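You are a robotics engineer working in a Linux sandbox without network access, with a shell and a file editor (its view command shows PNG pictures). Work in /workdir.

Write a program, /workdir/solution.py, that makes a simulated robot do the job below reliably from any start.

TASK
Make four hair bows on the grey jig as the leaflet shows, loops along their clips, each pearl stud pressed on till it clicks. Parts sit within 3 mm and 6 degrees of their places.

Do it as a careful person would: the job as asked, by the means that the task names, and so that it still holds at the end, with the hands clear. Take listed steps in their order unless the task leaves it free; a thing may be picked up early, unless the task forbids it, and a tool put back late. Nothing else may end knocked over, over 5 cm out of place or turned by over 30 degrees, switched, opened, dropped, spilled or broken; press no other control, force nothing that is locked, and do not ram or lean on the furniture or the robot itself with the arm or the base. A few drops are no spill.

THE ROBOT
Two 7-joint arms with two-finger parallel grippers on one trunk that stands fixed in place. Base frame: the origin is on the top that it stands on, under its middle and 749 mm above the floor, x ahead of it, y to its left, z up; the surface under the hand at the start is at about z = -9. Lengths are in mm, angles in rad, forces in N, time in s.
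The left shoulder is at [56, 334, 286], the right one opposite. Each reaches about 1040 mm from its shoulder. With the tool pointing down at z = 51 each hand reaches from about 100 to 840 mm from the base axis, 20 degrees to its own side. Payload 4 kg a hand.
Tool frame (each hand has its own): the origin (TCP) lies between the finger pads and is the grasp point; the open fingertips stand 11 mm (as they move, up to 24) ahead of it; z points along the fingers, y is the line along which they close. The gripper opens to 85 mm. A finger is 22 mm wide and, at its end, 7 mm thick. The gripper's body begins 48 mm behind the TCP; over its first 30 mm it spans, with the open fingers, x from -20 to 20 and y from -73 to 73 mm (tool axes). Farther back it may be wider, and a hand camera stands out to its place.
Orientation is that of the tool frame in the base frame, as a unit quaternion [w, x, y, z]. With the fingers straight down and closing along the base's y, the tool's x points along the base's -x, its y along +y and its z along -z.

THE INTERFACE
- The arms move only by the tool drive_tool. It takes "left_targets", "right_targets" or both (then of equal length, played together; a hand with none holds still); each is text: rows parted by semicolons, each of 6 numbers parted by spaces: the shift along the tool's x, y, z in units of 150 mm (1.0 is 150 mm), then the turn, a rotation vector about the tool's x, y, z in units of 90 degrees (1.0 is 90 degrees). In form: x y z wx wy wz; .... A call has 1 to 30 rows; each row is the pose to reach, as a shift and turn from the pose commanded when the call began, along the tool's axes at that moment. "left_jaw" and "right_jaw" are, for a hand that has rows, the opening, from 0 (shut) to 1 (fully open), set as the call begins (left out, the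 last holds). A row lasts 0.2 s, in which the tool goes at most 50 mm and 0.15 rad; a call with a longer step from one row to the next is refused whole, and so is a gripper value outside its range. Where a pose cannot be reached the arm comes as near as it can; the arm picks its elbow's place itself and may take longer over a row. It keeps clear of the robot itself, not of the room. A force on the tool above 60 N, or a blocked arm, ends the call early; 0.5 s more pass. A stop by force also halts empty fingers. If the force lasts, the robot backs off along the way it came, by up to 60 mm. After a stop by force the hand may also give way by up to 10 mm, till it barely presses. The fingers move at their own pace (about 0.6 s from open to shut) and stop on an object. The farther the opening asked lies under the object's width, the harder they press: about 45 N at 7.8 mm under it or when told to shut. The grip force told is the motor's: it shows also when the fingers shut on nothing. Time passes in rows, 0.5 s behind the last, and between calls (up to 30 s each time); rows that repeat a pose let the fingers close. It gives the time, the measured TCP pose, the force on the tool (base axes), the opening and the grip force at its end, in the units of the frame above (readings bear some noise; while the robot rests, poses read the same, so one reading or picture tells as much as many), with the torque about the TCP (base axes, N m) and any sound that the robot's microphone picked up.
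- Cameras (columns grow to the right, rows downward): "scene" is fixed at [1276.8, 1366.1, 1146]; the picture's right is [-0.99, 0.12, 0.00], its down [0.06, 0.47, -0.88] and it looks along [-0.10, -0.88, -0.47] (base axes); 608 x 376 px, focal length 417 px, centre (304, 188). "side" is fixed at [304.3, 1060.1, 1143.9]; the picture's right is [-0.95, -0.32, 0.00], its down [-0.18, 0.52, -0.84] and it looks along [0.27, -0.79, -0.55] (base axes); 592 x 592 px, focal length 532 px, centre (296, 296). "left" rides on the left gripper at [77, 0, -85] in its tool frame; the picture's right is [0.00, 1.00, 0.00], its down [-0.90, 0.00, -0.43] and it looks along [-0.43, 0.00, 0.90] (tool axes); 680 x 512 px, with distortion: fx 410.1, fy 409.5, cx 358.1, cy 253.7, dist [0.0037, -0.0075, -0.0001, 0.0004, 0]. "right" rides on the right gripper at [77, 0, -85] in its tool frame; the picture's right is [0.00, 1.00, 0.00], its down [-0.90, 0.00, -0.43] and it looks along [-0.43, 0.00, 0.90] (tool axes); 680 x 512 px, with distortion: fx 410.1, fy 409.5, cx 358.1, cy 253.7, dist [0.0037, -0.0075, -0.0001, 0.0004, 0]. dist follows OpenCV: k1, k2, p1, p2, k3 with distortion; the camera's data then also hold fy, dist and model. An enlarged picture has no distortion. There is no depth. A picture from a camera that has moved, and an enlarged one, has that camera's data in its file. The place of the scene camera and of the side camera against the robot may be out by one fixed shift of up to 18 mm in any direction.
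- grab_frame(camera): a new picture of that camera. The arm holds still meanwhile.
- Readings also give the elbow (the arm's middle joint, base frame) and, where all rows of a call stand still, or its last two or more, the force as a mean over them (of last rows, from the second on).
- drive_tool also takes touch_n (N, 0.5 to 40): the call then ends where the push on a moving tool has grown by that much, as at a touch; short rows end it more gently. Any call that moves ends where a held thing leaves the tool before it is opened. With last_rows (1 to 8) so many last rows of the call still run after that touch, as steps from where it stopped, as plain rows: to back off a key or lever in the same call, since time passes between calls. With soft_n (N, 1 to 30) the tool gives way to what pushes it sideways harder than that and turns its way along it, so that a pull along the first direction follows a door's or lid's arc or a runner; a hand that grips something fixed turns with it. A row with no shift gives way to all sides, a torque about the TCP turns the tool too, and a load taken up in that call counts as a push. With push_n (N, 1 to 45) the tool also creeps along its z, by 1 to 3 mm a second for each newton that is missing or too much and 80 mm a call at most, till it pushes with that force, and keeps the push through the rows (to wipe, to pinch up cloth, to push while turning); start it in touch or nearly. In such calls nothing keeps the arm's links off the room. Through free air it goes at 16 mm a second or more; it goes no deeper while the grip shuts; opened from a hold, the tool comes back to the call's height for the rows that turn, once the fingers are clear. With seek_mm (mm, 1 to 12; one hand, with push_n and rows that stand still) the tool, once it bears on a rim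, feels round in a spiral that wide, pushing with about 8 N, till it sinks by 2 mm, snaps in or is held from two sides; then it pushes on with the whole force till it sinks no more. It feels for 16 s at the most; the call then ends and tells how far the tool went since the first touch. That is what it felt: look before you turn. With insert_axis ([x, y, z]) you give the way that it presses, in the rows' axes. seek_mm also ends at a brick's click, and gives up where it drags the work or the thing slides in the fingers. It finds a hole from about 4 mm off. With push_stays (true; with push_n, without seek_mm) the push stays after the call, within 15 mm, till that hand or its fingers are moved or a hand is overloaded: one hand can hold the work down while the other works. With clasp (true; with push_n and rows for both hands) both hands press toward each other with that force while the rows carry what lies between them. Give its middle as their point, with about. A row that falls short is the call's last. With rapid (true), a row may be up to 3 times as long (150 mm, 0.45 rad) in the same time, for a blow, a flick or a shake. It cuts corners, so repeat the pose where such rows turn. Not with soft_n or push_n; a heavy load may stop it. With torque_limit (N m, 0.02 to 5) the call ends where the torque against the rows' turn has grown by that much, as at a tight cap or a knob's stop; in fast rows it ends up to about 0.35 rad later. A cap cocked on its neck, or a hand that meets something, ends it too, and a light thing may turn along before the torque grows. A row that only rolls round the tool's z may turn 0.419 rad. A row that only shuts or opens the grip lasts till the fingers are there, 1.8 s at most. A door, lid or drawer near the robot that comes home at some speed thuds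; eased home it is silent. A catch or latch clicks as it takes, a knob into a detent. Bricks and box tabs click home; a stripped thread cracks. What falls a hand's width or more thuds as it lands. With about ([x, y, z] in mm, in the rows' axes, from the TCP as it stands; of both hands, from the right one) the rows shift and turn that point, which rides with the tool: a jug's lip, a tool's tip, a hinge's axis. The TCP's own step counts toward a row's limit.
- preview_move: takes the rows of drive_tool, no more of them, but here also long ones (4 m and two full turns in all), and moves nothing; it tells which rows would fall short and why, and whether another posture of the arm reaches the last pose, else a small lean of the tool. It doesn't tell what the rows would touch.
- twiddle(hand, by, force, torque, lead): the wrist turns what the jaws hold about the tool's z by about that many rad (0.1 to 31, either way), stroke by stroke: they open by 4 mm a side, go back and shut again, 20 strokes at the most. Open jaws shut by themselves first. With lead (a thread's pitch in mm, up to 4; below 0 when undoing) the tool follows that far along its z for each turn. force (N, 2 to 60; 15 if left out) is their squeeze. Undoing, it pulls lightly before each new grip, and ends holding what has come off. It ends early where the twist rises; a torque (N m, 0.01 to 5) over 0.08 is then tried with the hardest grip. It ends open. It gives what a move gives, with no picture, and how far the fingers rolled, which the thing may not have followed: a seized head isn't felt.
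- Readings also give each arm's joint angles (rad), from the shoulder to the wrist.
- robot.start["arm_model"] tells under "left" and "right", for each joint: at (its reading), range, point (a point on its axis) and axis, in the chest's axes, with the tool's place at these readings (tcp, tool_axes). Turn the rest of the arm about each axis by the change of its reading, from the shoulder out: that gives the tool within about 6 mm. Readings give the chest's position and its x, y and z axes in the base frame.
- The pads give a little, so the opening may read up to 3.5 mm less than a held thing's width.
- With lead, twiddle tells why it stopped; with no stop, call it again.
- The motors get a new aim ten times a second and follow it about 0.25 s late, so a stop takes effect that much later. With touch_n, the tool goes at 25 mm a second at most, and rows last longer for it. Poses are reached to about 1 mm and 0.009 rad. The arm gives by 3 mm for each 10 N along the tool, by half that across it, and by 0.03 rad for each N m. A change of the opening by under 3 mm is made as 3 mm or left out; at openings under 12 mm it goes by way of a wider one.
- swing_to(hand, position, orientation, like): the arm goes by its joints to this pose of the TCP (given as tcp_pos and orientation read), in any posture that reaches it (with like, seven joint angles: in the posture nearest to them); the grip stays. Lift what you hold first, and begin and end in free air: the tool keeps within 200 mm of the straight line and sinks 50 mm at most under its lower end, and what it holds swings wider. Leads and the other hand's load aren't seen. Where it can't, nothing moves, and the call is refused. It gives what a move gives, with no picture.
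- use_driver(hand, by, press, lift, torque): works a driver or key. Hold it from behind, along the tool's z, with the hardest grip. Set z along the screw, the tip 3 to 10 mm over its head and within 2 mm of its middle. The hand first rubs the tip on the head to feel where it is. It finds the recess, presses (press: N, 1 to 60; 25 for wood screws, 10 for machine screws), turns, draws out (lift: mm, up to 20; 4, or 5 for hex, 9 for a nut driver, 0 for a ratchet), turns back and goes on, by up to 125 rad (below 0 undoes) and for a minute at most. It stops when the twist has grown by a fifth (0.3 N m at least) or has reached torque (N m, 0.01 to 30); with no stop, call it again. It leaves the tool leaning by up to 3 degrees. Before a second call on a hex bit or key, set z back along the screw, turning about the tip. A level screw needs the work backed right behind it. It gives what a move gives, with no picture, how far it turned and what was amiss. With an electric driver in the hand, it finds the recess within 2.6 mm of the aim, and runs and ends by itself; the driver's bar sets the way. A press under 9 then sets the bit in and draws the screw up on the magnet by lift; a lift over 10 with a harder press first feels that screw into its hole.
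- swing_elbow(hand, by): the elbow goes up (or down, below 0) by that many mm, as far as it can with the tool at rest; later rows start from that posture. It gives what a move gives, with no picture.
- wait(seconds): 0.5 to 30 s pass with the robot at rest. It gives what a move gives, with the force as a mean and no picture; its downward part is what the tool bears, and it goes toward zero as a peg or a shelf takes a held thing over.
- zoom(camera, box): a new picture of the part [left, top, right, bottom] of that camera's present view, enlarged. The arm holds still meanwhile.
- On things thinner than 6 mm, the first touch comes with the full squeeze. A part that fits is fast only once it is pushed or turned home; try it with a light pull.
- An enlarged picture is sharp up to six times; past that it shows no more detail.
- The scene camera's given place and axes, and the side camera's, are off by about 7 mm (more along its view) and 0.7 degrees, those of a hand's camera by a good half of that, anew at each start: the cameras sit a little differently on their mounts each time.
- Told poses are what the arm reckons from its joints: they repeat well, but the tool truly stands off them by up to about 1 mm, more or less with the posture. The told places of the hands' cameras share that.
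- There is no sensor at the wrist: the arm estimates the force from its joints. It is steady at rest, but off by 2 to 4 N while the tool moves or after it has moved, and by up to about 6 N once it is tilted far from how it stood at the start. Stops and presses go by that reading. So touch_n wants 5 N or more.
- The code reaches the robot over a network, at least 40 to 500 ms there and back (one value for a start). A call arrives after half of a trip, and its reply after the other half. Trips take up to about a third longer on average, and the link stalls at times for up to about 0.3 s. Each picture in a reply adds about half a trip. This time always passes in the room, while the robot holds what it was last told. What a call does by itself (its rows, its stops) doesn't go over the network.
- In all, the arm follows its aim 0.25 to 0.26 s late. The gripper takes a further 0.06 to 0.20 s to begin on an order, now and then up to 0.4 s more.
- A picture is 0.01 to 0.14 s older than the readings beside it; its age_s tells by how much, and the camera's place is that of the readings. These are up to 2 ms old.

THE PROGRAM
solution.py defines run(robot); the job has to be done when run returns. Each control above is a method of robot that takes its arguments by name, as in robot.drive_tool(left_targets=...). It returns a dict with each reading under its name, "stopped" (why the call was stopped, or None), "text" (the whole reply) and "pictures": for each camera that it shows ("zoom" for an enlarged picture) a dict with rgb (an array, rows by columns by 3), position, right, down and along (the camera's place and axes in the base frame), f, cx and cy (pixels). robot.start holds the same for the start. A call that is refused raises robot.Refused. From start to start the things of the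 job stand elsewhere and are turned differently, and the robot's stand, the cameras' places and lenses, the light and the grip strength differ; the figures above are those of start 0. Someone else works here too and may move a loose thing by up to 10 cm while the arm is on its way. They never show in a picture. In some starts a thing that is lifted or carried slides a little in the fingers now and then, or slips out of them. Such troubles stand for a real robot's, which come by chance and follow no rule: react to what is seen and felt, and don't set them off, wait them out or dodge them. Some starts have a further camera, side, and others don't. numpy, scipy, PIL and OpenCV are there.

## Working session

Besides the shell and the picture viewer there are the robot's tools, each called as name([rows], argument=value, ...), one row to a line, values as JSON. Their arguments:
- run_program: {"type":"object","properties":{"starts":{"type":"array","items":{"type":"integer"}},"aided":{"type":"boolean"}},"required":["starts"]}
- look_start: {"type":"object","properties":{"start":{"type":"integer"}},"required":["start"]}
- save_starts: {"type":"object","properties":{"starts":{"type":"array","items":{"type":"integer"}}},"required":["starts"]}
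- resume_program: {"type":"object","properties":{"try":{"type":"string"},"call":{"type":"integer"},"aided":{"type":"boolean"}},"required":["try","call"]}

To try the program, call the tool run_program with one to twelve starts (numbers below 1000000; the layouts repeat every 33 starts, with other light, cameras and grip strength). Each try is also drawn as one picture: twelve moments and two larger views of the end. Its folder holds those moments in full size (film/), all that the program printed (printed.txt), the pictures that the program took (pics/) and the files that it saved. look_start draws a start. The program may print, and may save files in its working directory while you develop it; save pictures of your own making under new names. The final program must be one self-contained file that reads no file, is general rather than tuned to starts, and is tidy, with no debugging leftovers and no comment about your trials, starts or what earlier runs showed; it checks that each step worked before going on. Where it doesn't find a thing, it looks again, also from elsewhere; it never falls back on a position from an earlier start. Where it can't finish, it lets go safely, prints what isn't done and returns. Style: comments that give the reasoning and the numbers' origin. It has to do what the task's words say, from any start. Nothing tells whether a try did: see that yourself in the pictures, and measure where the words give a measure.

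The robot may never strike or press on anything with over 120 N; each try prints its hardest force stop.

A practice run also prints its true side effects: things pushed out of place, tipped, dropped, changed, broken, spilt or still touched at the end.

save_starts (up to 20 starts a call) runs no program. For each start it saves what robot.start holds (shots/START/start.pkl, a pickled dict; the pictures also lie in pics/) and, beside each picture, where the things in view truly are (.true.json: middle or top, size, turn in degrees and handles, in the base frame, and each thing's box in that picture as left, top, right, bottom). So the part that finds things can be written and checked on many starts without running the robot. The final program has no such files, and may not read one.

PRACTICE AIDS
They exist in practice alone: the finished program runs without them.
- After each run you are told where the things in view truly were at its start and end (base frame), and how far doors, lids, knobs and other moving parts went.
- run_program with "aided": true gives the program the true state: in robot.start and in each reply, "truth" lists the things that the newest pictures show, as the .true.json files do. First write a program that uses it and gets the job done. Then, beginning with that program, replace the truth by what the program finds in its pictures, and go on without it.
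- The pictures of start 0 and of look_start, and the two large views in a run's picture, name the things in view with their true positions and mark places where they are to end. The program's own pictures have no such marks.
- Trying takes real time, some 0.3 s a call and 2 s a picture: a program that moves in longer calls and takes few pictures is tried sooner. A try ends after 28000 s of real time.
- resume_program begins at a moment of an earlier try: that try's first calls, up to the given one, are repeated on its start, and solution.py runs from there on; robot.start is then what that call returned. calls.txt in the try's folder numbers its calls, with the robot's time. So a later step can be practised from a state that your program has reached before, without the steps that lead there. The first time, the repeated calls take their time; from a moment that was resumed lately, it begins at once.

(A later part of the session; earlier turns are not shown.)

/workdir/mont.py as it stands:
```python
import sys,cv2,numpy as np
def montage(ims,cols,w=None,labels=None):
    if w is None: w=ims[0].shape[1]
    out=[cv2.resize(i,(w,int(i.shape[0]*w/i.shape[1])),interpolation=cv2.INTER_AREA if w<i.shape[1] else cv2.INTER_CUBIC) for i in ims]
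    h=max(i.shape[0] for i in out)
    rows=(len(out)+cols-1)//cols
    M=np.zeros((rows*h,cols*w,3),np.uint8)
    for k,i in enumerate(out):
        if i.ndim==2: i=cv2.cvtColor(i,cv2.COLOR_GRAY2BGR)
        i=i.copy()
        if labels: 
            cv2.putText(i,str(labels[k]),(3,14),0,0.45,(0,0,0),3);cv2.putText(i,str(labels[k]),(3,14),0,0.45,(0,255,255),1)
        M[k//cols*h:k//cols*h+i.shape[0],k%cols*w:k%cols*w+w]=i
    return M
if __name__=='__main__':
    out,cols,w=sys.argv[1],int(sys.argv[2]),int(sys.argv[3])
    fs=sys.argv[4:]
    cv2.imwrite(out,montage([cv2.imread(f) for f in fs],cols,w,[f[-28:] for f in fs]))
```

```bash
cd /workdir && cat src/f_pilot.py src/g_scout.py
```

```text
# ----------------------------------------------------------------------------
# Moving among the things
# ----------------------------------------------------------------------------

FLYING_HEIGHT = 78.0   # over the table: 12 mm more than a finished bow on the jig
SIGHT = unit(np.array([0, -0.2, 1]))   # above the picture's middle, where no finger is in the way


class Pilot:
    """Takes the hand from place to place, clear of all things that are known."""

    def __init__(self, arm):
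        self.arm = arm
        self.things = []
        self.table = -9.0   # as the task tells it, till the jig is measured
        self.load = None    # the part in the fingers, with its pose in the tool's frame

    def obstacles(self, but=()):
        return np.concatenate([np.empty((0, 3))] + [apply(thing.pose, thing.kind.shape.surface)
                                                    for thing in self.things if thing not in but])

    def boxes(self, margin):
        boxes = hand_boxes(max(self.arm.opening, self.arm.jaw), margin)
        if self.load:
            load = apply(self.load.pose, self.load.kind.shape.corners)
            boxes = np.r_[boxes, [[load.min(axis=0) - (margin, margin, 0), load.max(axis=0) + (margin, margin, 0)]]]
        return boxes

    def lowest(self, tool):
        points = [box_corners(box) for box in hand_boxes(self.arm.opening, 0)]
        if self.load:
            points.append(apply(self.load.pose, self.load.kind.shape.corners))
        return apply(tool, np.concatenate(points))[:, 2].min()

    def lifted(self, tool, height=FLYING_HEIGHT):
        return moved(tool, UP * max(0, self.table + height - self.lowest(tool)))

    def allows(self, tool, boxes, obstacles, ease):
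        """Whether the joints stay ease from their limits, and arm and hand touch nothing."""
        angles, joints = self.arm.posture(tool)
        if (angles < self.arm.limits[:, 0] + ease).any() or (angles > self.arm.limits[:, 1] - ease).any():
            return False
        links = np.linspace(joints[:-1], joints[1:], 12).reshape(-1, 3)
        tall = obstacles[obstacles[:, 2] > links[:, 2].min() - 65]
        if (length(tall[:, None] - links) < 65).any():   # the links are about 46 mm in radius
            return False
        local = apply(inverse(tool), obstacles)
        local = local[((local > boxes[:, 0].min(axis=0)) & (local < boxes[:, 1].max(axis=0))).all(axis=1)]
        return not ((local[:, None] > boxes[:, 0]) & (local[:, None] < boxes[:, 1])).all(axis=2).any()

    def flights(self, goal):
        """Ways to the goal at flying height: the straight one, then curved ones and high ones."""
        start = self.lifted(self.arm.pose)
        (heading, lean), (last_heading, last_lean) = heading_and_lean(start), heading_and_lean(goal)
        shift, short = origin(goal) - origin(start), wrap(last_heading - heading)
        aside = towards(bearing(shift) + 90 * DEG)
        for bulge in [k * aside for k in (0, 70, -70, 150, -150)] + [k * UP for k in (120, 280)]:
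            for turn in (short, short - np.copysign(2 * np.pi, short)):
                # A row may go 50 mm and 0.15 rad.
                count = int(max((length(shift) + np.pi * length(bulge)) / 40,
                                (abs(turn) + length(last_lean - lean)) / 0.13)) + 1
                yield [self.lifted(tool_pose(origin(start) + f * shift + np.sin(np.pi * f) * bulge,
                                             heading + f * turn, lean + f * (last_lean - lean)))
                       for f in np.arange(1, count + 1) / count]

    def fly(self, goal):
        """Rises and goes to the goal, or over it at flying height. False if there is no way."""
        arm, goal = self.arm, self.lifted(goal)
        boxes, obstacles = self.boxes(4), self.obstacles()
        if not self.allows(goal, boxes, obstacles, 0.15):
            return False
        self.glide(self.lifted(arm.pose))
        for flight in self.flights(goal):
            if not all(self.allows(tool, boxes, obstacles, 0.05) for tool in flight):
                continue
            # Rows that turn the hand let the elbow stray from where the plans have it.
            if abs(arm.joints[2]) > 0.5 or not arm.can_follow(flight):
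                if abs(arm.joints[2]) > 0.15:
                    with contextlib.suppress(arm.robot.Refused):
                        arm.swing(self.lifted(arm.pose, FLYING_HEIGHT + 15))
                if not arm.can_follow(flight):
                    continue
            self.drive(flight)
            return True
        return False

    def glide(self, goal):
        """A straight move through free air."""
        way = difference(goal, self.arm.pose)
        size = max(length(way[:3]) / 25, length(way[3:]) / 0.1)
        if size > 0.08:
            shares = np.linspace(0, 1, int(size) + 2)[1:]
            self.drive([moved(self.arm.pose, f * way[:3], f * way[3:]) for f in shares])

    def drive(self, poses):
        """The last row comes twice, so that the arm is at rest for a picture."""
        stopped = self.arm.follow(poses + poses[-1:])
        if stopped or length(origin(poses[-1]) - origin(self.arm.pose)) > 12:
            raise Trouble(stopped or "the arm fell short")

    def gazing(self, point, direction, turn=0.0):
        """How the hand is turned to see the point along a direction.

        With no turn the camera faces the shoulder, which has the last joint mid range.
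        """
        heading = bearing(self.arm.shoulder - point) + turn
        sight = (tool_pose(point, heading) @ self.arm.mount)[:3, :3] @ SIGHT
        return tool_pose(point, heading, turn_between(sight, unit(direction)))

    def look(self, point, tool, distance, radius, aside=0.0):
        """A picture of the point, with the hand turned as nearly like tool as it can be."""
        heading, lean = heading_and_lean(tool)
        outward = towards(bearing(point - self.arm.shoulder) - 90 * DEG)
        spot = apply(self.arm.mount, SIGHT * distance) - (0, aside, 0)
        changes = itertools.product((0, 25, -25, 50, -50, 90, -90, 180), (0, 7, 14, 21, 28, 36, -7, -14, -21))
        for turn, more in sorted(changes, key=lambda change: abs(change[0]) + 3 * abs(change[1])):
            tool = tool_pose(point, heading + turn * DEG, lean + more * DEG * outward) @ frame(-spot)
            if self.fly(tool):
                return self.arm.picture(point, radius)
        raise Trouble(f"the camera can't be brought to look at {point.round()}")


# ----------------------------------------------------------------------------
# Finding the things
# ----------------------------------------------------------------------------

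WHOLE = 1000.0   # a radius that takes in the camera's whole view


def turns_of(kind, pose, step):
    """The pose turned about the vertical, so finely that no edge moves by more than step."""
    period = kind.period if tilt_of(pose) < 0.5 else 2 * np.pi
    count = int(period * kind.shape.radius / step) + 1
    return [moved(pose, turn=UP * period * k / count) for k in range(count)]


def rests_of(kind, point):
    """The poses in which a part can lie on a flat top at the point."""
    poses = [frame(turn=(angle, 0, 0)) for angle in kind.tumbles]
    return [frame(point)] + [moved(pose, point - UP * apply(pose, kind.shape.corners)[:, 2].min())
                             for pose in poses]


def pair_colours(these, those):
    """Which of those each of these colours is. The best whole pairing ignores a common cast."""
    def hues(colours):
        red, green, blue = np.transpose(colours) / (np.sum(colours, axis=1) + 1.0)
        chroma = np.c_[(red - green) * 0.866, (red + green) / 2 - blue]
        return chroma / (length(chroma)[:, None] + 0.1)   # gloss pales a colour but keeps its hue
    costs = length(hues(these)[:, None] - hues(those)) ** 2
    print("DBG colours", np.round(sorted(costs[range(len(these)), p].sum() for p in itertools.permutations(range(4), len(these)))[:2], 2))
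    return linear_sum_assignment(costs)[1]


class Scout:
    """Finds the things with the hand camera and keeps the pilot's list of them."""

    def __init__(self, pilot):
        self.pilot, self.arm = pilot, pilot.arm
        self.jig = self.leaflet = None
        self.mounted = []   # the parts that are in their places

    def known(self, kind):
        return [thing for thing in self.pilot.things if thing.kind is kind]

    def loose(self, kind):
        return [part for part in self.known(kind) if part not in self.mounted]

    def forget(self, thing):
        if thing in self.pilot.things:
            self.pilot.things.remove(thing)

    def cover(self, point, but=None):
        """The solids of the parts near a point, and of the one in the fingers."""
        parts = [thing for thing in self.pilot.things
                 if thing.kind in STEPS and thing is not but and length(thing.middle - point) < 130]
        if self.pilot.load:
            parts.append(Thing(self.pilot.load.kind, self.arm.pose @ self.pilot.load.pose))
        return [solid for part in parts for solid in part.solids]

    def spot_large(self, kind, view, point, reach, least, height_spread=1.0):
        """The jig, the leaflet or a board within reach of the point, if the view shows one."""
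        step = kind.shape.radius / 30
        guesses = view.search(kind.shape, turns_of(kind, frame(point), 1.3 * step), reach, step)
        spread = (20, 20, height_spread, 0.005, 0.005, 0.1)
        poses = [fit(kind.shape, guess, [view], spread, step) for score, guess in itertools.islice(guesses, 5)
                 if score > 0.45]
        scores = [agreement(kind.shape, pose, [view]) for pose in poses]
        print("DBG spot", kind.name, np.round(scores, 2), [origin(pose).round() for pose in poses])
        return Thing(kind, poses[np.argmax(scores)]) if max(scores, default=0) > least else None

    def find_jig(self):
        """Looks down in front of the robot, from higher than the leaflet stands."""
        for x, y in ((450, -30), (450, -230), (400, 170), (620, -100), (280, -30)):
            point = np.array([x, y, self.pilot.table + JIG_HEIGHT])
            view = self.pilot.look(point, self.pilot.gazing(point, -UP), 490, WHOLE)
            self.jig = self.spot_large(JIG, view, point, 250, 0.5, height_spread=12)
            if self.jig:
                self.pilot.things.append(self.jig)
                return
        raise Trouble("the jig is nowhere in sight")

    def find_leaflet(self):
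        """Looks round from above the jig, first towards the shoulder."""
        middle = origin(self.jig.pose) - JIG_HEIGHT * UP
        for turn in (0, 30, -30, 70, -70, 120, -120, 180):
            point = middle + 200 * towards(bearing(self.arm.shoulder - middle) + turn * DEG)
            tool = self.pilot.gazing(point, point - middle - 430 * UP, np.clip(turn, -120, 120) * DEG)
            view = self.pilot.look(point + 100 * UP, tool, 520, WHOLE)
            self.leaflet = self.spot_large(LEAFLET, view, point, 220, 0.6, height_spread=12)
            if self.leaflet:
                self.pilot.things.append(self.leaflet)
                return view
        raise Trouble("the leaflet is nowhere in sight")

    def calibrate(self):
        """Six views of the jig, from three sides at two slants, fix the camera's errors."""
        middle = origin(self.jig.pose)
        views = []
        for turn, slant, distance in ((80, 15, 320), (80, -12, 270), (0, -18, 270),
                                      (0, 28, 270), (-80, -12, 270), (-80, 15, 320)):
            tool = tool_pose(middle, bearing(self.arm.shoulder - middle) + turn * DEG)
            views.append(self.pilot.look(middle, tool @ frame(turn=(0, slant * DEG, 0)), distance, 125))
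        calibrate(self.jig, views, self.arm.correction)
        scores = [agreement(JIG.shape, self.jig.pose, [view]) for view in views]
        print("DBG cal", np.round(scores, 2), origin(self.jig.pose), origin(self.arm.correction))
        if np.median(scores) < 0.45:
            raise Trouble("the pictures of the jig don't agree with each other")
        self.pilot.table = origin(self.jig.pose)[2] - JIG_HEIGHT
        return views

    def read_leaflet(self, first_view, jig_views):
        """The colours that the leaflet shows for each nest of the jig, by the kind of loop."""
        leaflet = self.leaflet
        point = np.r_[origin(leaflet.pose)[:2], self.pilot.table]
        leaflet.pose = (self.spot_large(LEAFLET, first_view, point, 40, 0.5, height_spread=3) or leaflet).pose
        middle, normal = origin(leaflet.pose @ DRAWING), (leaflet.pose @ SHEET)[:3, 2]
        for turn in (0, 40, -40):
            view = self.pilot.look(middle, self.pilot.gazing(middle, -normal - UP, turn * DEG), 320, 85)
            pose = fit(LEAFLET.shape, leaflet.pose, [view], (5, 5, 5, 0.005, 0.005, 0.02), 5)
            print("DBG read", agreement(LEAFLET.shape, pose, [view]), origin(pose) - origin(leaflet.pose))
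            if agreement(LEAFLET.shape, pose, [view], piece=1) > 0.5:
                break
        else:
            raise Trouble("the leaflet's view from above can't be made out")

        def drawn(places):
            return view.colour(apply(pose @ DRAWING, np.concatenate([ring(2, 0, 8) + p for p in places])))

        dots = [np.median([seen.colour(apply(self.jig.pose, ring(3, 0, 8) + dot)) for seen in jig_views
                           if seen.shows(apply(self.jig.pose, ring(6, 0, 8) + dot)).all()], axis=0) for dot in DOTS]
        nests = NESTS[pair_colours(dots, [drawn([dot]) for dot in DOTS])]
        # A small loop's wings end 28 mm from the post, and a large one's show beyond them.
        return {kind: [drawn([nest + (out, 0, 0), nest - (out, 0, 0)]) for nest in nests]
                for kind, out in ((LARGE, 34), (SMALL, 19))}

    def stations(self):
        """Spots 200 mm apart, all over the bench beside and in front of the leaflet."""
        middle = origin(self.jig.pose) - BOARD_FLOOR * UP
        spots = []
        for i, j in itertools.product(range(-4, 5), repeat=2):
            spot = middle + self.leaflet.pose[:3, :3] @ (200 * i + 100 * j, 173 * j, 0)
            along, behind, _ = apply(inverse(self.leaflet.pose), spot)
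            if (length(spot - middle) < 650 and length((spot - self.arm.shoulder)[:2]) < 900
                    and spot[0] > 50 and behind < (120 if abs(along) > 180 else 0)):
                spots.append(spot)
        return spots

    def overlook(self, spot):
        """Walls may stand near the bench's ends, so the hand keeps towards the jig."""
        slant = 0.45 * (spot - origin(self.jig.pose)) - 440 * UP
        return self.pilot.look(spot, self.pilot.gazing(spot, slant), 440, 165)

    def survey(self, kinds, near):
        """Looks the bench over, beginning near a point, till four parts of each kind are known."""
        spots = self.stations()
        while spots and any(len(self.known(kind)) < 4 for kind in kinds):
            centres = np.array([thing.middle for thing in self.known(BOARD) + [self.jig]])
            costs = [length(spot - near) + 3 * length(centres - spot).min() for spot in spots]
            near = spots.pop(np.argmin(costs))
            self.scan(near)

    def scan(self, spot):
        """Brings the list up to date with what lies round a spot."""
        try:
            view = self.overlook(spot)
        except Trouble as trouble:
            print("Skipping a look:", trouble)
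            return
        if len(self.known(BOARD)) < 2:
            self.spot_board(self.arm.picture(spot, WHOLE), spot)
        for thing in list(self.pilot.things):
            if thing.kind in STEPS and thing not in self.mounted and self.is_gone(thing, view):
                print("DBG gone", thing.kind.name, thing.middle)
                self.forget(thing)
            else:
                view.explain(thing)
        finds = [find for kind in (LARGE, SMALL, STUD, CLIP) for find in self.spot_parts(kind, view, spot)]
        if finds:
            self.confirm(finds, spot)

    def spot_board(self, view, spot):
        for thing in self.pilot.things:
            view.explain(thing)
        board = self.spot_large(BOARD, view, np.r_[spot[:2], self.pilot.table], 170, 0.5)
        if board and all(length(board.middle - other.middle) > 200 for other in self.known(BOARD)):
            if view.shows(apply(board.pose, oblong(125, 125, 0))).sum() >= 3:
                self.pilot.things.append(board)

    def is_gone(self, part, view):
        shape = part.kind.shape
        if not view.shows(apply(part.pose, shape.corners), self.leaflet.solids).all():
            return False
        pose = fit(shape, part.pose, [view], (2, 2, 1, 0.01, 0.01, 0.02), 1.5)
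        return agreement(shape, pose, [view]) < 0.25

    def spot_parts(self, kind, view, spot):
        """Yields each new part that the view seems to show, with an enlarged picture of it."""
        shape, spread = kind.shape, (5, 5, 5, 0.02, 0.02, 0.1)
        poses = [pose for rest in rests_of(kind, spot - 3 * UP) for pose in turns_of(kind, rest, 2.5)]
        for score, guess in itertools.islice(view.search(shape, poses, 220, 2), 8):
            if score < 0.42:
                break
            part = Thing(kind, fit(shape, guess, [view], spread, 2))
            if agreement(shape, part.pose, [view]) < 0.33:
                continue
            close = self.arm.picture(part.middle, shape.radius + 8)
            part.pose = fit(shape, part.pose, [close], spread, 1.5)
            print("DBG cand", kind.name, part.middle.round(), round(tilt_of(part.pose) / DEG), np.round([score, agreement(shape, part.pose, [view]), agreement(shape, part.pose, [close]), agreement(shape, part.pose, [close], piece=0)], 2))
            if agreement(shape, part.pose, [close]) > 0.4:
                view.explain(part)
                yield part, close

    def confirm(self, finds, spot):
        """A second view tells true parts, and their heights, from marks on the floor or a wall."""
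        if not any(self.pilot.fly(self.arm.pose @ frame((0, aside, 0))) for aside in (70, -70)):
            return
        rated = []
        for part, first in finds:
            shape = part.kind.shape
            views = [first, self.arm.picture(part.middle, shape.radius + 8)]
            part.pose = fit(shape, part.pose, views, (9, 9, 9, 0.03, 0.03, 0.1), 2.5)
            if part.kind in (LARGE, SMALL):
                wings = oblong(0.6 * shape.radius, 4, 10)
                part.colour = first.colour(apply(part.pose, np.concatenate([wings + p for p in ring(2, 0, 8)])))
            rated.append((min(agreement(shape, part.pose, [view]) for view in views), part))
            print("DBG conf", part.kind.name, part.middle.round(), np.round([origin(part.pose)[2] - self.pilot.table, rated[-1][0], agreement(shape, part.pose, views, piece=0)], 2))
        for score, part in sorted(rated, key=lambda entry: -entry[0]):
            others = [thing for thing in self.pilot.things if thing.kind in STEPS]
            bottom = apply(part.pose, part.kind.shape.corners)[:, 2].min() - self.pilot.table
            if score > 0.45 and bottom > -5 and all(length(part.middle - other.middle) > 13 for other in others):
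                self.pilot.things.append(part)
                print("DBG new", part.kind.name, part.middle.round())

    def measure(self, part, tool):
        """Fits the part to two close views, taken with the hand turned like tool."""
        shape, views = part.kind.shape, []
        for aside in (35, -35):
            views.append(self.pilot.look(part.middle, tool, 190, shape.radius + 10, aside))
            views[-1].cover += self.cover(part.middle, but=part)
        pose = fit(shape, part.pose, views, (4, 4, 4, 0.03, 0.03, 0.1), 2.5)
        score = agreement(shape, pose, views)
        print("DBG measure", part.kind.name, origin(pose), difference(pose, part.pose), np.round([origin(pose)[2] - self.pilot.table, tilt_of(pose) / DEG, score, agreement(shape, pose, views, piece=0)], 2))
        if score < 0.42:
            return False
        part.pose = pose
        return True
```

```bash
cd /workdir && cat src/h_maker.py devhook.py mk.sh show.py dev.py
```

```text
# ----------------------------------------------------------------------------
# Making the bows
# ----------------------------------------------------------------------------

@dataclass(eq=False)
class Bow:
    number: int
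    site: np.ndarray   # the middle of its nest's floor; later the point there under the post's tip
    parts: list

    def place_of(self, kind):
        return self.site @ frame(kind.seat * UP)


def grips_of(part):
    """Yields poses of the tool, in the part's frame, that pinch its round middle.

    The hand may lean about the line along which it closes, which does not disturb the part.
    That gives it reach, and lets it stand up a part that lies on its side.
    """
    kind, up = part.kind, part.pose[2, :3]
    floor, pinch = kind.grip
    ground = (kind.shape.corners @ up).min() + 1.8
    if kind in (LARGE, SMALL):
        headings = np.array([0, 180, 12, -12, 168, -168]) * DEG   # the wings leave only the waist free
    else:
        headings = np.arange(0, 360, 15) * DEG + (bearing(up) if up[2] < 0.98 else 0)
    along = np.linspace(-9, 9, 19)   # where across the pads the pinch may be
    for heading, pitch in itertools.product(headings, np.arange(-60, 61, 6) * DEG):
        tool = tool_pose(pinch * UP, heading) @ frame(turn=(0, pitch, 0))
        # The tips have to clear what the part lies on now, and what it will sit on.
        depth = np.full(len(along), 15.0)
        for normal, room in ((UP, pinch - floor), (up, pinch * up[2] - ground)):
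            x, y, z = normal @ tool[:3, :3]
            depth = np.minimum(depth, (room - PAD * abs(x) - along * x - 18 * abs(y)) / -z if z < -0.3 else -1)
        hold = np.minimum(depth, PAD - abs(along))
        best = np.argmax(hold + 0.1 * depth - 0.02 * abs(along))
        if hold[best] > 1.5:
            yield tool @ frame((-along[best], 0, depth[best] - fingertip(kind.width)))


class Maker:
    """Takes the parts to the jig one by one, and sees to it that each sits right."""

    def __init__(self, pilot):
        self.pilot, self.arm, self.scout = pilot, pilot.arm, Scout(pilot)
        self.bows = []
        self.colours = {}
        self.source = None   # the tool's pose where it took its load

    def prepare(self):
        scout = self.scout
        scout.find_jig()
        self.colours = scout.read_leaflet(scout.find_leaflet(), scout.calibrate())
        print("DBG leaflet", {k.name: np.array(c).tolist() for k, c in self.colours.items()})
        level = frame(origin(scout.jig.pose), bearing(scout.jig.pose[:, 0]) * UP)
        self.bows = [Bow(number, level @ frame(nest), []) for number, nest in enumerate(NESTS)]
        scout.survey(STEPS, scout.jig.middle)

    def choose(self, kind, bow):
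        """The loose part that goes on the bow next: the nearest one, or the one of its colour."""
        self.scout.survey([kind], origin(self.arm.pose))
        parts, known = self.scout.loose(kind), self.scout.known(kind)
        if parts and kind in self.colours:
            numbers = pair_colours([part.colour for part in known], self.colours[kind])
            parts = [part for part, number in zip(known, numbers) if number == bow.number and part in parts]
        if not parts:
            raise Trouble("no such part is in sight")
        return min(parts, key=lambda part: length(part.middle - self.scout.jig.middle))

    def strain(self, tool):
        """Small for an upright hand with its last joint mid range."""
        return 1 + tool[2, 2] + 0.003 * self.arm.posture(tool)[0][6] ** 2

    def is_open_to(self, tool, boxes, obstacles, ease):
        """Whether the hand can come straight down to the pose from flying height."""
        rise = origin(self.pilot.lifted(tool, FLYING_HEIGHT + 18)) - origin(tool)
        return (self.pilot.lowest(tool) > self.pilot.table - 3
                and all(self.pilot.allows(moved(tool, f * rise), boxes, obstacles, ease) for f in (0, 1, 0.3)))

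    def setting(self, kind, held, bow):
        """The best pose of the tool that puts a part so held in its place, or None."""
        tools = [bow.place_of(kind) @ frame(turn=turn * UP) @ inverse(held)
                 for turn in np.arange(0, 6.28, kind.period or 30 * DEG)]
        boxes, obstacles = hand_boxes(kind.width + 10, 2), self.pilot.obstacles(but=bow.parts)
        return next((tool for tool in sorted(tools, key=self.strain)
                     if self.is_open_to(tool, boxes, obstacles, 0.35)), None)

    def grasps(self, part, bow):
        """Yields (tool, opening) that suit both the part and its place; roomy, upright ones first."""
        obstacles = self.pilot.obstacles(but=[part])
        # What the part lies on is reckoned with in its grips.
        bottom = apply(part.pose, part.kind.shape.corners)[:, 2].min()
        obstacles = obstacles[obstacles[:, 2] > bottom + 2.5] + UP
        tools = [part.pose @ grip for grip in grips_of(part)]
        options = [(self.strain(tool) + extra, tool, part.kind.width + 2 * gap, margin)
                   for tool in tools for extra, gap, margin in ((0, 5, 3), (0.1, 3, 1), (0.5, 2, 0))]
        for _, tool, opening, margin in sorted(options, key=lambda option: option[0]):
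            opening = max(opening, 12.5)   # to less than 12 mm the fingers go by way of a wider opening
            if (self.is_open_to(tool, hand_boxes(opening, margin), obstacles, 0.22)
                    and self.setting(part.kind, inverse(tool) @ part.pose, bow) is not None):
                yield tool, opening

    def pick(self, part, bow):
        arm, pilot, kind = self.arm, self.pilot, part.kind
        tool, opening = next(self.grasps(part, bow), (pilot.gazing(part.middle, -UP), 25))
        arm.set_jaw(opening)
        if not self.scout.measure(part, tool):
            self.scout.forget(part)
            self.scout.scan(np.r_[part.middle[:2], pilot.table + BOARD_FLOOR])
            raise Trouble("it isn't where it was seen")
        for tool, opening in itertools.islice(self.grasps(part, bow), 25):
            if pilot.fly(tool) and arm.can_follow([tool]):
                break
        else:
            raise Trouble("the fingers can't get at it")
        print("DBG grasp", origin(tool), round(heading_and_lean(tool)[0] / DEG), heading_and_lean(tool)[1] / DEG, opening, arm.joints)
        arm.set_jaw(opening)
        self.descend(moved(tool, UP * (kind.shape.corners[:, 2].max() - kind.grip[0] + 6)))
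        # From just above it, one more picture takes out the arm's error and shows it still there.
        view = arm.picture(part.middle, kind.shape.radius + 8, self.scout.cover(part.middle, but=part))
        pose = fit(kind.shape, part.pose, [view], (3, 3, 0.1, 0.002, 0.002, 0.02), 2)
        shift = origin(pose) - origin(part.pose)
        print("DBG above", shift, round(agreement(kind.shape, pose, [view]), 2))
        if agreement(kind.shape, pose, [view]) < 0.3:
            raise Trouble("it isn't under the fingers")
        part.pose, tool = pose, moved(tool, shift)
        self.descend(tool)
        arm.settle(tool, 0.7)
        self.shut_on(part)

    def descend(self, tool):
        self.arm.settle(moved(tool, UP * (self.arm.pose[2, 3] - tool[2, 3])), 0.6)
        self.arm.feel(UP * (tool[2, 3] - self.arm.pose[2, 3]))
        if self.arm.pose[2, 3] > tool[2, 3] + 2.5:
            raise Trouble("the hand touched something on its way down")

    def shut_on(self, part):
        arm, kind = self.arm, part.kind
        arm.set_jaw(max(kind.width - 6, 1))
        print("DBG shut", arm.opening, arm.robot.last["right_grasp_force"])
        if not self.holds(kind):
            arm.set_jaw(max(arm.opening, kind.width) + 9)
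            raise Trouble("the fingers didn't close on its middle")
        held = inverse(arm.pose) @ part.pose
        # The pads have centred the part and laid its axis flat against them.
        held = moved(held, turn=turn_between(held[:3, 2], unit(held[:3, 2] * (1, 0, 1))))
        held[1, 3] = 0
        self.scout.forget(part)
        self.pilot.load, self.source = Thing(kind, held, part.colour), arm.pose

    def holds(self, kind):
        """The pads give, so the opening may read somewhat less than the width."""
        return -min(3.5, kind.width / 2) < self.arm.opening - kind.width < 3.5

    def check_load(self):
        """Measures how the part sits in the fingers now, as it may have slid."""
        arm, load = self.arm, self.pilot.load
        shape, guess, axes = load.kind.shape, arm.pose @ load.pose, arm.pose[:3, :3]
        view = arm.picture(apply(guess, shape.middle), shape.radius + 8)
        guess = arm.pose @ load.pose
        pose = fit(shape, guess, [view], (2, 0.5, 2, 0.01, 0.05, 0.05), 2, axes=axes)
        score = agreement(shape, pose, [view])
        print("DBG load", difference(inverse(arm.pose) @ pose, load.pose), round(score, 2), arm.opening)
        if score < 0.35:
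            raise Trouble("it doesn't sit in the fingers as it should")
        load.pose = inverse(arm.pose) @ pose

    def side_views(self, bow, tool, height, radius):
        """Two pictures of the bow, past the fingers and their load on either side."""
        point, views = origin(bow.site) + height * UP, []
        for aside in (36, -36):
            self.pilot.glide(tool @ frame((0, aside, 0)))
            views.append(self.arm.picture(point, radius))
            if self.pilot.load:
                views[-1].cover += self.pilot.load.kind.shape.solids_at(self.arm.pose @ self.pilot.load.pose)
        return views

    def locate_site(self, bow, tool):
        """Measures the nest or the post afresh, with the arm as it will be when it sets the part."""
        shifts = (3, 3, 2, 0.001, 0.001, 0.001)
        if not bow.parts:
            views = self.side_views(bow, tool, NEST_HEIGHT, 42)
            nest, cover = frame(NESTS[bow.number]), self.scout.cover(origin(bow.site))
            jig = fit(JIG.shape, bow.site @ inverse(nest), views, shifts, 1.5, cover)
            site, score = jig @ nest, agreement(JIG.shape, jig, views, cover)
        else:
            views, top = self.side_views(bow, tool, 28, 36), bow.parts[-1]
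            pose = fit(top.kind.shape, top.pose, views, (3, 3, 2, 0.01, 0.01, 0.1), 2.5)
            cover = self.scout.cover(origin(bow.site), but=bow.parts[0])
            site = fit(POST, moved(bow.site, origin(pose) - origin(top.pose)), views, shifts, 1.2, cover)
            top.pose, score = pose, agreement(POST, site, views, cover)
        print("DBG site", bow.number, origin(site) - origin(bow.site), round(origin(site)[2] - self.scout.jig.pose[2, 3], 2), round(score, 2))
        if score < 0.35:
            raise Trouble("its place on the jig doesn't look as it should")
        bow.site = moved(bow.site, origin(site) - origin(bow.site))

    def insert(self, bow):
        """Brings the load into the nest or onto the post, by sight, and down it by touch."""
        arm, pilot, load = self.arm, self.pilot, self.pilot.load
        kind = load.kind
        travel = (POST_HEIGHT if bow.parts else NEST_HEIGHT) - kind.seat
        # One picture is least sure of the load along the tool's x, so later tries vary that.
        for nudge in (0, 0, 1.2, -1.2):
            tool = self.setting(kind, load.pose, bow)
            if tool is None or not pilot.fly(tool @ frame((0, 36, 0))):
                raise Trouble("the arm can't bring it to its place")
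            self.locate_site(bow, pilot.lifted(tool))
            for rise in (travel + 10, travel + 4):
                turn = bearing((inverse(bow.site) @ tool @ load.pose)[:, 0])
                turn -= wrap(turn, kind.period) if kind.period else 0
                tool = bow.place_of(kind) @ frame(turn=turn * UP) @ inverse(load.pose)
                if rise > travel + 5:
                    pilot.glide(pilot.lifted(tool))
                    self.check_load()
            above = moved(tool, rise * UP + nudge * towards(bearing(tool[:, 0])))
            pilot.glide(above)
            arm.settle(above, 0.3)
            print("DBG hover", difference(above, arm.pose), round(heading_and_lean(tool)[0] / DEG), heading_and_lean(tool)[1] / DEG)
            arm.feel(-UP * (rise + 2), step=3)
            short = arm.pose[2, 3] - tool[2, 3]
            print("DBG down", round(short, 2), difference(tool, arm.pose), arm.force, arm.opening)
            if short < (3.8 if kind is STUD else 2.2):   # a stud stands 1.6 mm proud till it is pressed
                return tool
            pilot.glide(moved(arm.pose, UP * (rise - short)))
        raise Trouble("it doesn't go down in its place")

    def release(self):
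        """Opens the fingers and lifts them clear. Gives the part, where it should now be."""
        arm, load = self.arm, self.pilot.load
        part = Thing(load.kind, arm.pose @ load.pose, load.colour)
        arm.set_jaw(load.kind.width + 10)
        self.pilot.load = None
        self.pilot.things.append(part)
        self.pilot.glide(self.pilot.lifted(arm.pose))
        return part

    def press(self, bow):
        """Presses on the pearl with the shut fingertips, harder each time, till the click is heard."""
        arm, pilot = self.arm, self.pilot
        height = STUD.seat + STUD.shape.corners[:, 2].max() + fingertip(0)
        tool = tool_pose(origin(bow.site) + (height + 6) * UP, heading_and_lean(arm.pose)[0])
        arm.set_jaw(0)
        if not pilot.fly(tool):
            raise Trouble("the hand can't come over the stud")
        pilot.glide(tool)
        arm.settle(tool, 0.7)
        arm.feel(-9 * UP, step=2)
        print("DBG touch", arm.pose[2, 3] - tool[2, 3] + 6)
        for force in (14, 22, 30, 38, 45):   # push fits take up to about 42 N
            if not self.clicked():
                arm.follow([arm.pose] * 6, push_n=force)
                print("DBG push", force, origin(arm.pose) - origin(tool) + 6 * UP, arm.force, arm.opening)
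        pilot.glide(pilot.lifted(arm.pose))

    def clicked(self):
        return any("snap" in sound or "click" in sound for sound in self.arm.sounds)

    def misfit(self, part, bow):
        """How far a part is from its place: the shift, and the turn with its tilt."""
        place = bow.place_of(part.kind)
        turn = wrap(bearing((inverse(place) @ part.pose)[:, 0]), np.pi) if part.kind.period else 0
        return length(origin(part.pose) - origin(place)), np.hypot(turn, tilt_of(part.pose))

    def mount(self, kind, bow):
        print("DBG ====", kind.name, bow.number)
        self.pick(self.choose(kind, bow), bow)
        self.arm.sounds.clear()
        tool = self.insert(bow)
        part = self.release()
        if kind is STUD and not self.clicked():
            self.press(bow)
        self.scout.measure(part, tool)
        print("DBG misfit", np.array(self.misfit(part, bow)) / (1, DEG), self.arm.sounds)
        bow.parts.append(part)
        self.scout.mounted.append(part)

    def work(self):
        self.prepare()
        for kind, bow in itertools.product(STEPS, self.bows):
            for _ in range(3):
                try:
                    if len(bow.parts) == STEPS.index(kind):
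                        self.mount(kind, bow)
                    break
                except Trouble as trouble:
                    print(f"The {kind.name} for bow {bow.number + 1}: {trouble}")
                    if self.pilot.load:
                        X = origin(self.arm.pose)
                        self.arm.picture(X, 60)
                        self.arm.picture(X, WHOLE)
                        if self.holds(kind) and "left" not in str(trouble):
                            return
                        self.pilot.load = None
                        self.arm.set_jaw(OPEN)
                        self.scout.scan(np.r_[X[:2], self.pilot.table + BOARD_FLOOR])


def run(robot):
    left, right = Arm(robot, "left"), Arm(robot, "right")
    left.swing(tool_pose(left.shoulder + 400 * towards(60 * DEG) + 80 * UP, -120 * DEG))
    pilot = Pilot(right)
    pilot.glide(moved(right.pose, UP * (400 - right.pose[2, 3])))
    right.swing(tool_pose(origin(right.pose), bearing(right.shoulder - origin(right.pose))))
    maker = Maker(pilot)
    maker.work()
    print([len(bow.parts) for bow in maker.bows])
# ---- dev only ----
import pickle, sys, time, traceback
LOG=[];_run=run;_picture=Arm.picture;_note=Arm.note;_follow=Arm.follow;_swing=Arm.swing;_can=Arm.can_follow
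np.set_printoptions(precision=2,suppress=True,linewidth=200)
class _Robot:
    def __init__(s,r): s._r=r;s.start=r.start;s.Refused=r.Refused;s.last=None;s.t=0;s.n=0
    def __getattr__(s,k):
        f=getattr(s._r,k)
        def g(**kw):
            s.n+=1
            try:o=f(**kw)
            except s.Refused as e: print('DBG refused',k,e);raise
            s.last=o;s.t=o.get('time',s.t)
            for l in o['text'].split('\n'):
                if l.startswith('heard') or ('stopped' in l and 'as much as was asked' not in l) or 'out of reach' in l or 'fall short' in l or 'would meet' in l: print('DBG !!',k,l[:260])
            return o
        return g
def picture(self,point,radius,cover=()):
    v=_picture(self,point,radius,cover);f=sys._getframe(1)
    while f.f_code.co_name in('look','<listcomp>','<genexpr>'): f=f.f_back
    v.n=len(LOG);o=self.robot.last
    LOG.append(dict(tag=f.f_code.co_name,pic={k:x for k,x in o['pictures']['zoom'].items() if k!='rgb'},cover=v.cover,corr=self.correction,point=np.array(point),tool=self.pose,truth=o.get('truth'),t=self.robot.t,call=self.robot.n,fits=[]))
    return v
Arm.picture=picture
_agreement=agreement
def agreement(shape,pose,views,cover=(),piece=None):
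    r=_agreement(shape,pose,views,cover,piece)
    if piece is None:
        name=[k for k,x in globals().items() if x is shape or getattr(x,'shape',None) is shape][0]
        for v in views: LOG[v.n]['fits'].append((name,pose,r,list(cover)))
    return r
def swing(self,tool):
    q=self.joints;_swing(self,tool);print('DBG swing',q,self.joints,self.robot.last['stopped'] or '')
Arm.swing=swing
class _Out:
    def __init__(s,r,out): s.f=open('log.txt','w');s.r=r;s.out=out;s.buf=''
    def write(s,x):
        s.buf+=x
        if s.buf.endswith('\n'):
            if not s.buf.startswith('DBG'): s.out.write(s.buf[:200].rstrip()+'\n')
            s.f.write('%6.1f #%d %s'%(s.r.t,len(LOG)-1,s.buf.replace('DBG ','')));s.buf='';s.f.flush()
    def flush(s): pass
def run(robot):
    r=_Robot(robot);out=sys.stdout;sys.stdout=_Out(r,out);t0=time.process_time()
    try:_run(r)
    except Exception: print('DBG',traceback.format_exc());raise
    finally:
        print('DBG cpu',time.process_time()-t0);sys.stdout=out;pickle.dump((robot.start.get('truth'),LOG),open('log.pkl','wb'))
#!/bin/bash
# mk.sh [extra files]: development build; mk.sh final: clean build
cd /workdir
if [ "$1" = final ]; then cat src/*.py | grep -v 'print("DBG\|# DBG$' | sed -e :a -e '/^\n*$/{$d;N;ba' -e '}' > solution.py; else cat src/*.py "$@" devhook.py > solution.py; fi
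python3 -c "import solution" && wc -l solution.py
# show.py run_dir width cols [raw] n|a-b|tag ...
from dev import *
d,w,c,*A=sys.argv[1:];tr,L=load('runs/'+d);N=[];raw='raw' in A
for a in A:
    if a[0].isdigit(): r=list(map(int,a.split('-')));N+=range(r[0],r[-1]+1)
    else: N+=[i for i,l in enumerate(L) if l['tag']==a]
ims=[]
for n in N:
    v=view_of(L[n]);im=v.rgb[...,::-1].copy();best={}
    for name,pose,r,cover in L[n]['fits']:
        if r>=best.get(name,(0,-1))[1]: best[name]=(pose,r,cover)
    if not raw:
      for name,(pose,r,cover) in best.items(): s=globals()[name];im=draw(v,getattr(s,'shape',s),pose,im,cover,10)
    ims.append(im)
cv2.imwrite('tmp/m.png',montage(ims,int(c),int(w),[f"{n} {L[n]['tag']}" for n in N]))
import glob,pickle,sys,time
for _f in sorted(glob.glob('/workdir/src/*.py')): exec(compile(open(_f).read(),_f,'exec'))
from mont import montage
np.set_printoptions(precision=2,suppress=True,linewidth=170)
def draw(v,shape,pose,im=None,cover=(),r=8):
    im=v.rgb[...,::-1].copy() if im is None else im
    for _,e in matches(shape,pose,[v],.5,cover):
        for p,o,c,w in zip(v.project(e.points),e.offset,e.clarity,e.width):
            cv2.circle(im,tuple(np.round(p*8).astype(int).tolist()),r,(0,255,0) if c>.4 and abs(o)<.7*w else (0,0,255),-1,cv2.LINE_AA,3)
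    return im
def load(d):
    tr,L=pickle.load(open(f'{d}/log.pkl','rb'));F=sorted(glob.glob(f'{d}/pics/*zoom.png'),key=lambda f:int(f.split('/')[-1].split('_')[0]))
    assert len(F)==len(L),(len(F),len(L))
    for l,f in zip(L,F): l['file']=f
    return tr,L
def view_of(l): return View(dict(l['pic'],rgb=cv2.imread(l['file'])[...,::-1].copy()),l['corr'],l['cover'])
```

```bash
cd /workdir && ls runs | tail; grep -v ' cand \| conf \| spot ' runs/010_start0/log.txt | cut -c1-220
```

```text
007_start1
008_start1
009_start12
009_start19
009_start3
009_start48
010_start0
010_start12
010_start19
010_start48
   8.4 #-1 swing [-0.74  0.44 -1.24  1.52  0.42  1.47  2.64] [-1.07  0.21 -0.02  1.43  0.01  1.5  -0.  ] 
  17.7 #-1 swing [ 0.33  0.39 -0.39  1.1   0.15  1.68  2.46] [ 0.56  0.37 -0.    1.1   0.    1.67  0.  ] 
  41.2 #6 swing [ 0.83  0.62  0.62  1.54 -0.56  1.25 -0.81] [ 0.45  0.57  0.01  1.52 -0.22  1.14 -1.11] 
  43.0 #7 cal [0.75 0.68 0.68 0.74 0.67 0.77] [446.1  -50.13   7.28] [-1.04 -3.32 -0.28]
  49.0 #8 read 0.9141795611250851 [-0.36 -0.02 -1.38]
  49.0 #8 colours [0.03 0.22]
  49.0 #8 leaflet {'large loop': [[79.5, 50.0, 100.0], [133.5, 34.5, 31.0], [157.0, 56.0, 88.0], [40.0, 67.0, 120.0]], 'small loop': [[39.0, 110.0, 48.0], [155.5, 131.5, 15.0], [160.0, 156.5, 137.5], [162.0, 77.0, 21.0]]
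  64.8 #16 new large loop [ 673. -163.    6.]
  64.8 #16 new large loop [ 702. -113.    8.]
  74.0 #26 new stud [351. 294.  -1.]
  74.0 #26 new small loop [306. 145.   4.]
  74.0 #26 new stud [303. 227.   7.]
  74.0 #26 new small loop [354. 175.   2.]
  83.9 #38 new small loop [222.  64.   5.]
  83.9 #38 new small loop [260.  96.   5.]
  83.9 #38 new stud [269. 263.   8.]
  83.9 #38 new stud [246. 182.   9.]
  94.1 #43 swing [ 0.38  0.21 -0.56  1.83 -0.47  0.92  0.67] [ 0.8   0.17 -0.04  1.84 -0.6   0.98  0.79] 
 125.6 #79 new large loop [ 615. -263.    7.]
 125.6 #79 new large loop [ 644. -213.    7.]
 125.6 #79 new clip [ 718. -278.   22.]
 125.6 #79 new clip [ 552. -389.   13.]
 125.6 #79 new clip [ 753. -312.   20.]
 136.2 #82 swing [ 0.78  0.32  0.5   1.71  0.34  0.73 -0.45] [ 0.41  0.31  0.01  1.69  0.59  0.8  -0.65] 
 137.6 #84 new clip [ 778. -252.   16.]
 137.6 #84 ==== clip 0
 144.2 #86 measure clip [ 552.61 -389.55   -9.25] [ 1.02 -0.48 -0.8   0.01  0.01 -0.01] [-0.53  0.69  0.81  0.88]
 146.0 #86 grasp [ 552.95 -389.89   30.98] 171 [ 0.49  0.48 -0.  ] 14.5 [-0.15  0.68 -0.04  1.62  0.03  0.84 -0.05]
 148.3 #87 above [ 0.55  0.19 -0.  ] 0.82
 155.1 #87 shut 4.3 40.9
 161.7 #89 site 0 [-0.23 -0.85 -0.99] -0.99 0.86
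 163.3 #90 load [-0.09 -0.11 -0.62 -0.    0.02  0.  ] 0.8 4.3
 169.8 #90 hover [-0.51  0.26  0.62  0.    0.    0.  ] -104 [-1.31  0.36  0.  ]
 171.6 #90 down 0.88 [ 0.39 -0.34 -0.88  0.    0.    0.  ] [ 1.3 -1.9  1.2] 4.3
 177.5 #92 measure clip [376.39 -38.93   6.68] [-0.96 -1.01 -0.5  -0.02  0.03  0.  ] [15.39  2.2   0.77  0.77]
 177.5 #92 misfit [1.58 2.2 ] []
 177.5 #92 ==== clip 1
 182.7 #94 measure clip [ 718.79 -278.71   -1.45] [ 0.24 -0.54 -2.02 -0.03  0.03 -0.01] [7.27 1.49 0.73 0.62]
 184.6 #94 grasp [ 719.53 -277.97   38.77] -177 [-1.05  1.06  0.  ] 14.5 [ 0.06  1.05 -0.06  0.81  0.07  1.29 -0.07]
 190.6 #95 above [0.38 0.24 0.  ] 0.79
 194.9 #95 shut 4.3 41.0
 201.9 #97 site 1 [-0.16 -0.04  0.58] 0.58 0.82
 203.6 #98 load [-0.01  0.02 -0.31  0.    0.01  0.02] 0.87 4.3
 207.7 #98 hover [-0.2   0.14  0.51 -0.    0.   -0.  ] -163 [-0.26  0.72  0.  ]
 209.9 #98 down -1.51 [-0.3   0.14  1.51 -0.    0.   -0.  ] [ 2.3 -1.6  0.9] 4.3
 215.7 #100 measure clip [430.94  17.36   6.39] [ 0.05  0.03  0.03  0.   -0.01 -0.  ] [15.11  0.59  0.82  0.85]
 215.7 #100 misfit [1.55 0.59] []
 215.7 #100 ==== clip 2
 221.4 #102 measure clip [ 776.41 -251.34    0.31] [-1.7   0.93  4.89  0.01 -0.01 -0.  ] [9.03 1.05 0.82 0.67]
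 223.6 #102 grasp [ 774.95 -251.8    41.55] 170 [-0.12 -6.46  0.  ] 14.5 [ 0.11  1.11 -0.01  0.69  0.03  1.23 -0.29]
 225.5 #103 above [-0.62  0.21 -0.  ] 0.75
 231.4 #103 shut 4.3 41.2
 238.1 #105 site 2 [0.67 0.55 0.86] 0.86 0.77
 239.7 #106 load [ 0.99 -0.11  0.52 -0.    0.    0.01] 0.88 4.3
 245.4 #106 hover [-0.06 -0.27 -0.15 -0.01  0.    0.01] 151 [-2.81 -5.02  0.  ]
 247.7 #106 down -0.25 [-0.06 -0.27  0.25 -0.01  0.    0.01] [ 1.7 -0.2  3.4] 4.3
 253.4 #108 measure clip [515.32 -61.23   7.78] [ 0.24  0.68 -0.11  0.01 -0.02  0.01] [16.49  1.57  0.82  0.79]
 253.4 #108 misfit [1.28 1.58] []
 253.4 #108 ==== clip 3
 258.8 #110 measure clip [ 753.18 -310.68   -1.59] [ 0.16  1.37 -0.48  0.01  0.03 -0.  ] [7.12 0.82 0.82 0.74]
 260.6 #110 grasp [ 752.69 -310.55   39.67] 177 [-0.41 -5.18  0.  ] 14.5 [ 0.01  1.05 -0.06  0.82  0.06  1.18 -0.11]
 264.4 #111 above [ 0.45  0.21 -0.  ] 0.78
 271.1 #111 shut 4.3 40.9
 278.6 #113 site 3 [ 0.59 -0.72 -1.49] -1.49 0.82
 280.2 #114 load [-0.69 -0.11 -0.46 -0.    0.01 -0.  ] 0.77 4.3
 286.7 #114 hover [-0.48  0.21 -0.01 -0.   -0.    0.01] -104 [ 5.41 -1.34  0.  ]
 289.0 #114 down 1.01 [-0.28 -0.29 -1.01 -0.   -0.    0.01] [ 1.4 -0.9  2.2] 4.3
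 295.5 #115 swing [-0.03  0.59 -0.5   1.79  0.27  0.78  0.74] [ 0.32  0.53  0.01  1.8  -0.13  0.77  1.1 ] 
 296.8 #116 measure clip [ 461.97 -118.05    6.26] [-0.34 -0.02 -0.55 -0.02  0.01  0.01] [14.98  0.99  0.85  0.81]
 296.8 #116 misfit [0.64 1.  ] []
 296.8 #116 ==== large loop 0
 296.8 #116 colours [0.01 0.21]
 304.1 #118 measure large loop [ 645.41 -213.07    0.55] [ 1.04 -0.16 -1.65 -0.01 -0.02  0.  ] [9.27 0.17 0.73 0.65]
 305.8 #118 grasp [ 645.45 -213.13   26.6 ] 165 [ 0.14  0.1  -0.  ] 25 [ 0.42  0.9   0.47  1.22 -0.41  1.11 -0.2 ]
 311.0 #119 above [-0.14  0.34 -0.01] 0.74
 315.5 #119 shut 16.1 28.6
 321.3 #121 site 0 [-0.14  0.86  1.08] 0.08 0.87
 322.9 #122 load [ 0.65 -0.08  0.84 -0.    0.01 -0.01] 0.24 16.1
 322.9 #122 The large loop for bow 1: it doesn't sit in the fingers as it should
 322.9 #124 [1, 1, 1, 1]
 322.9 #124 cpu 50.012124709
```

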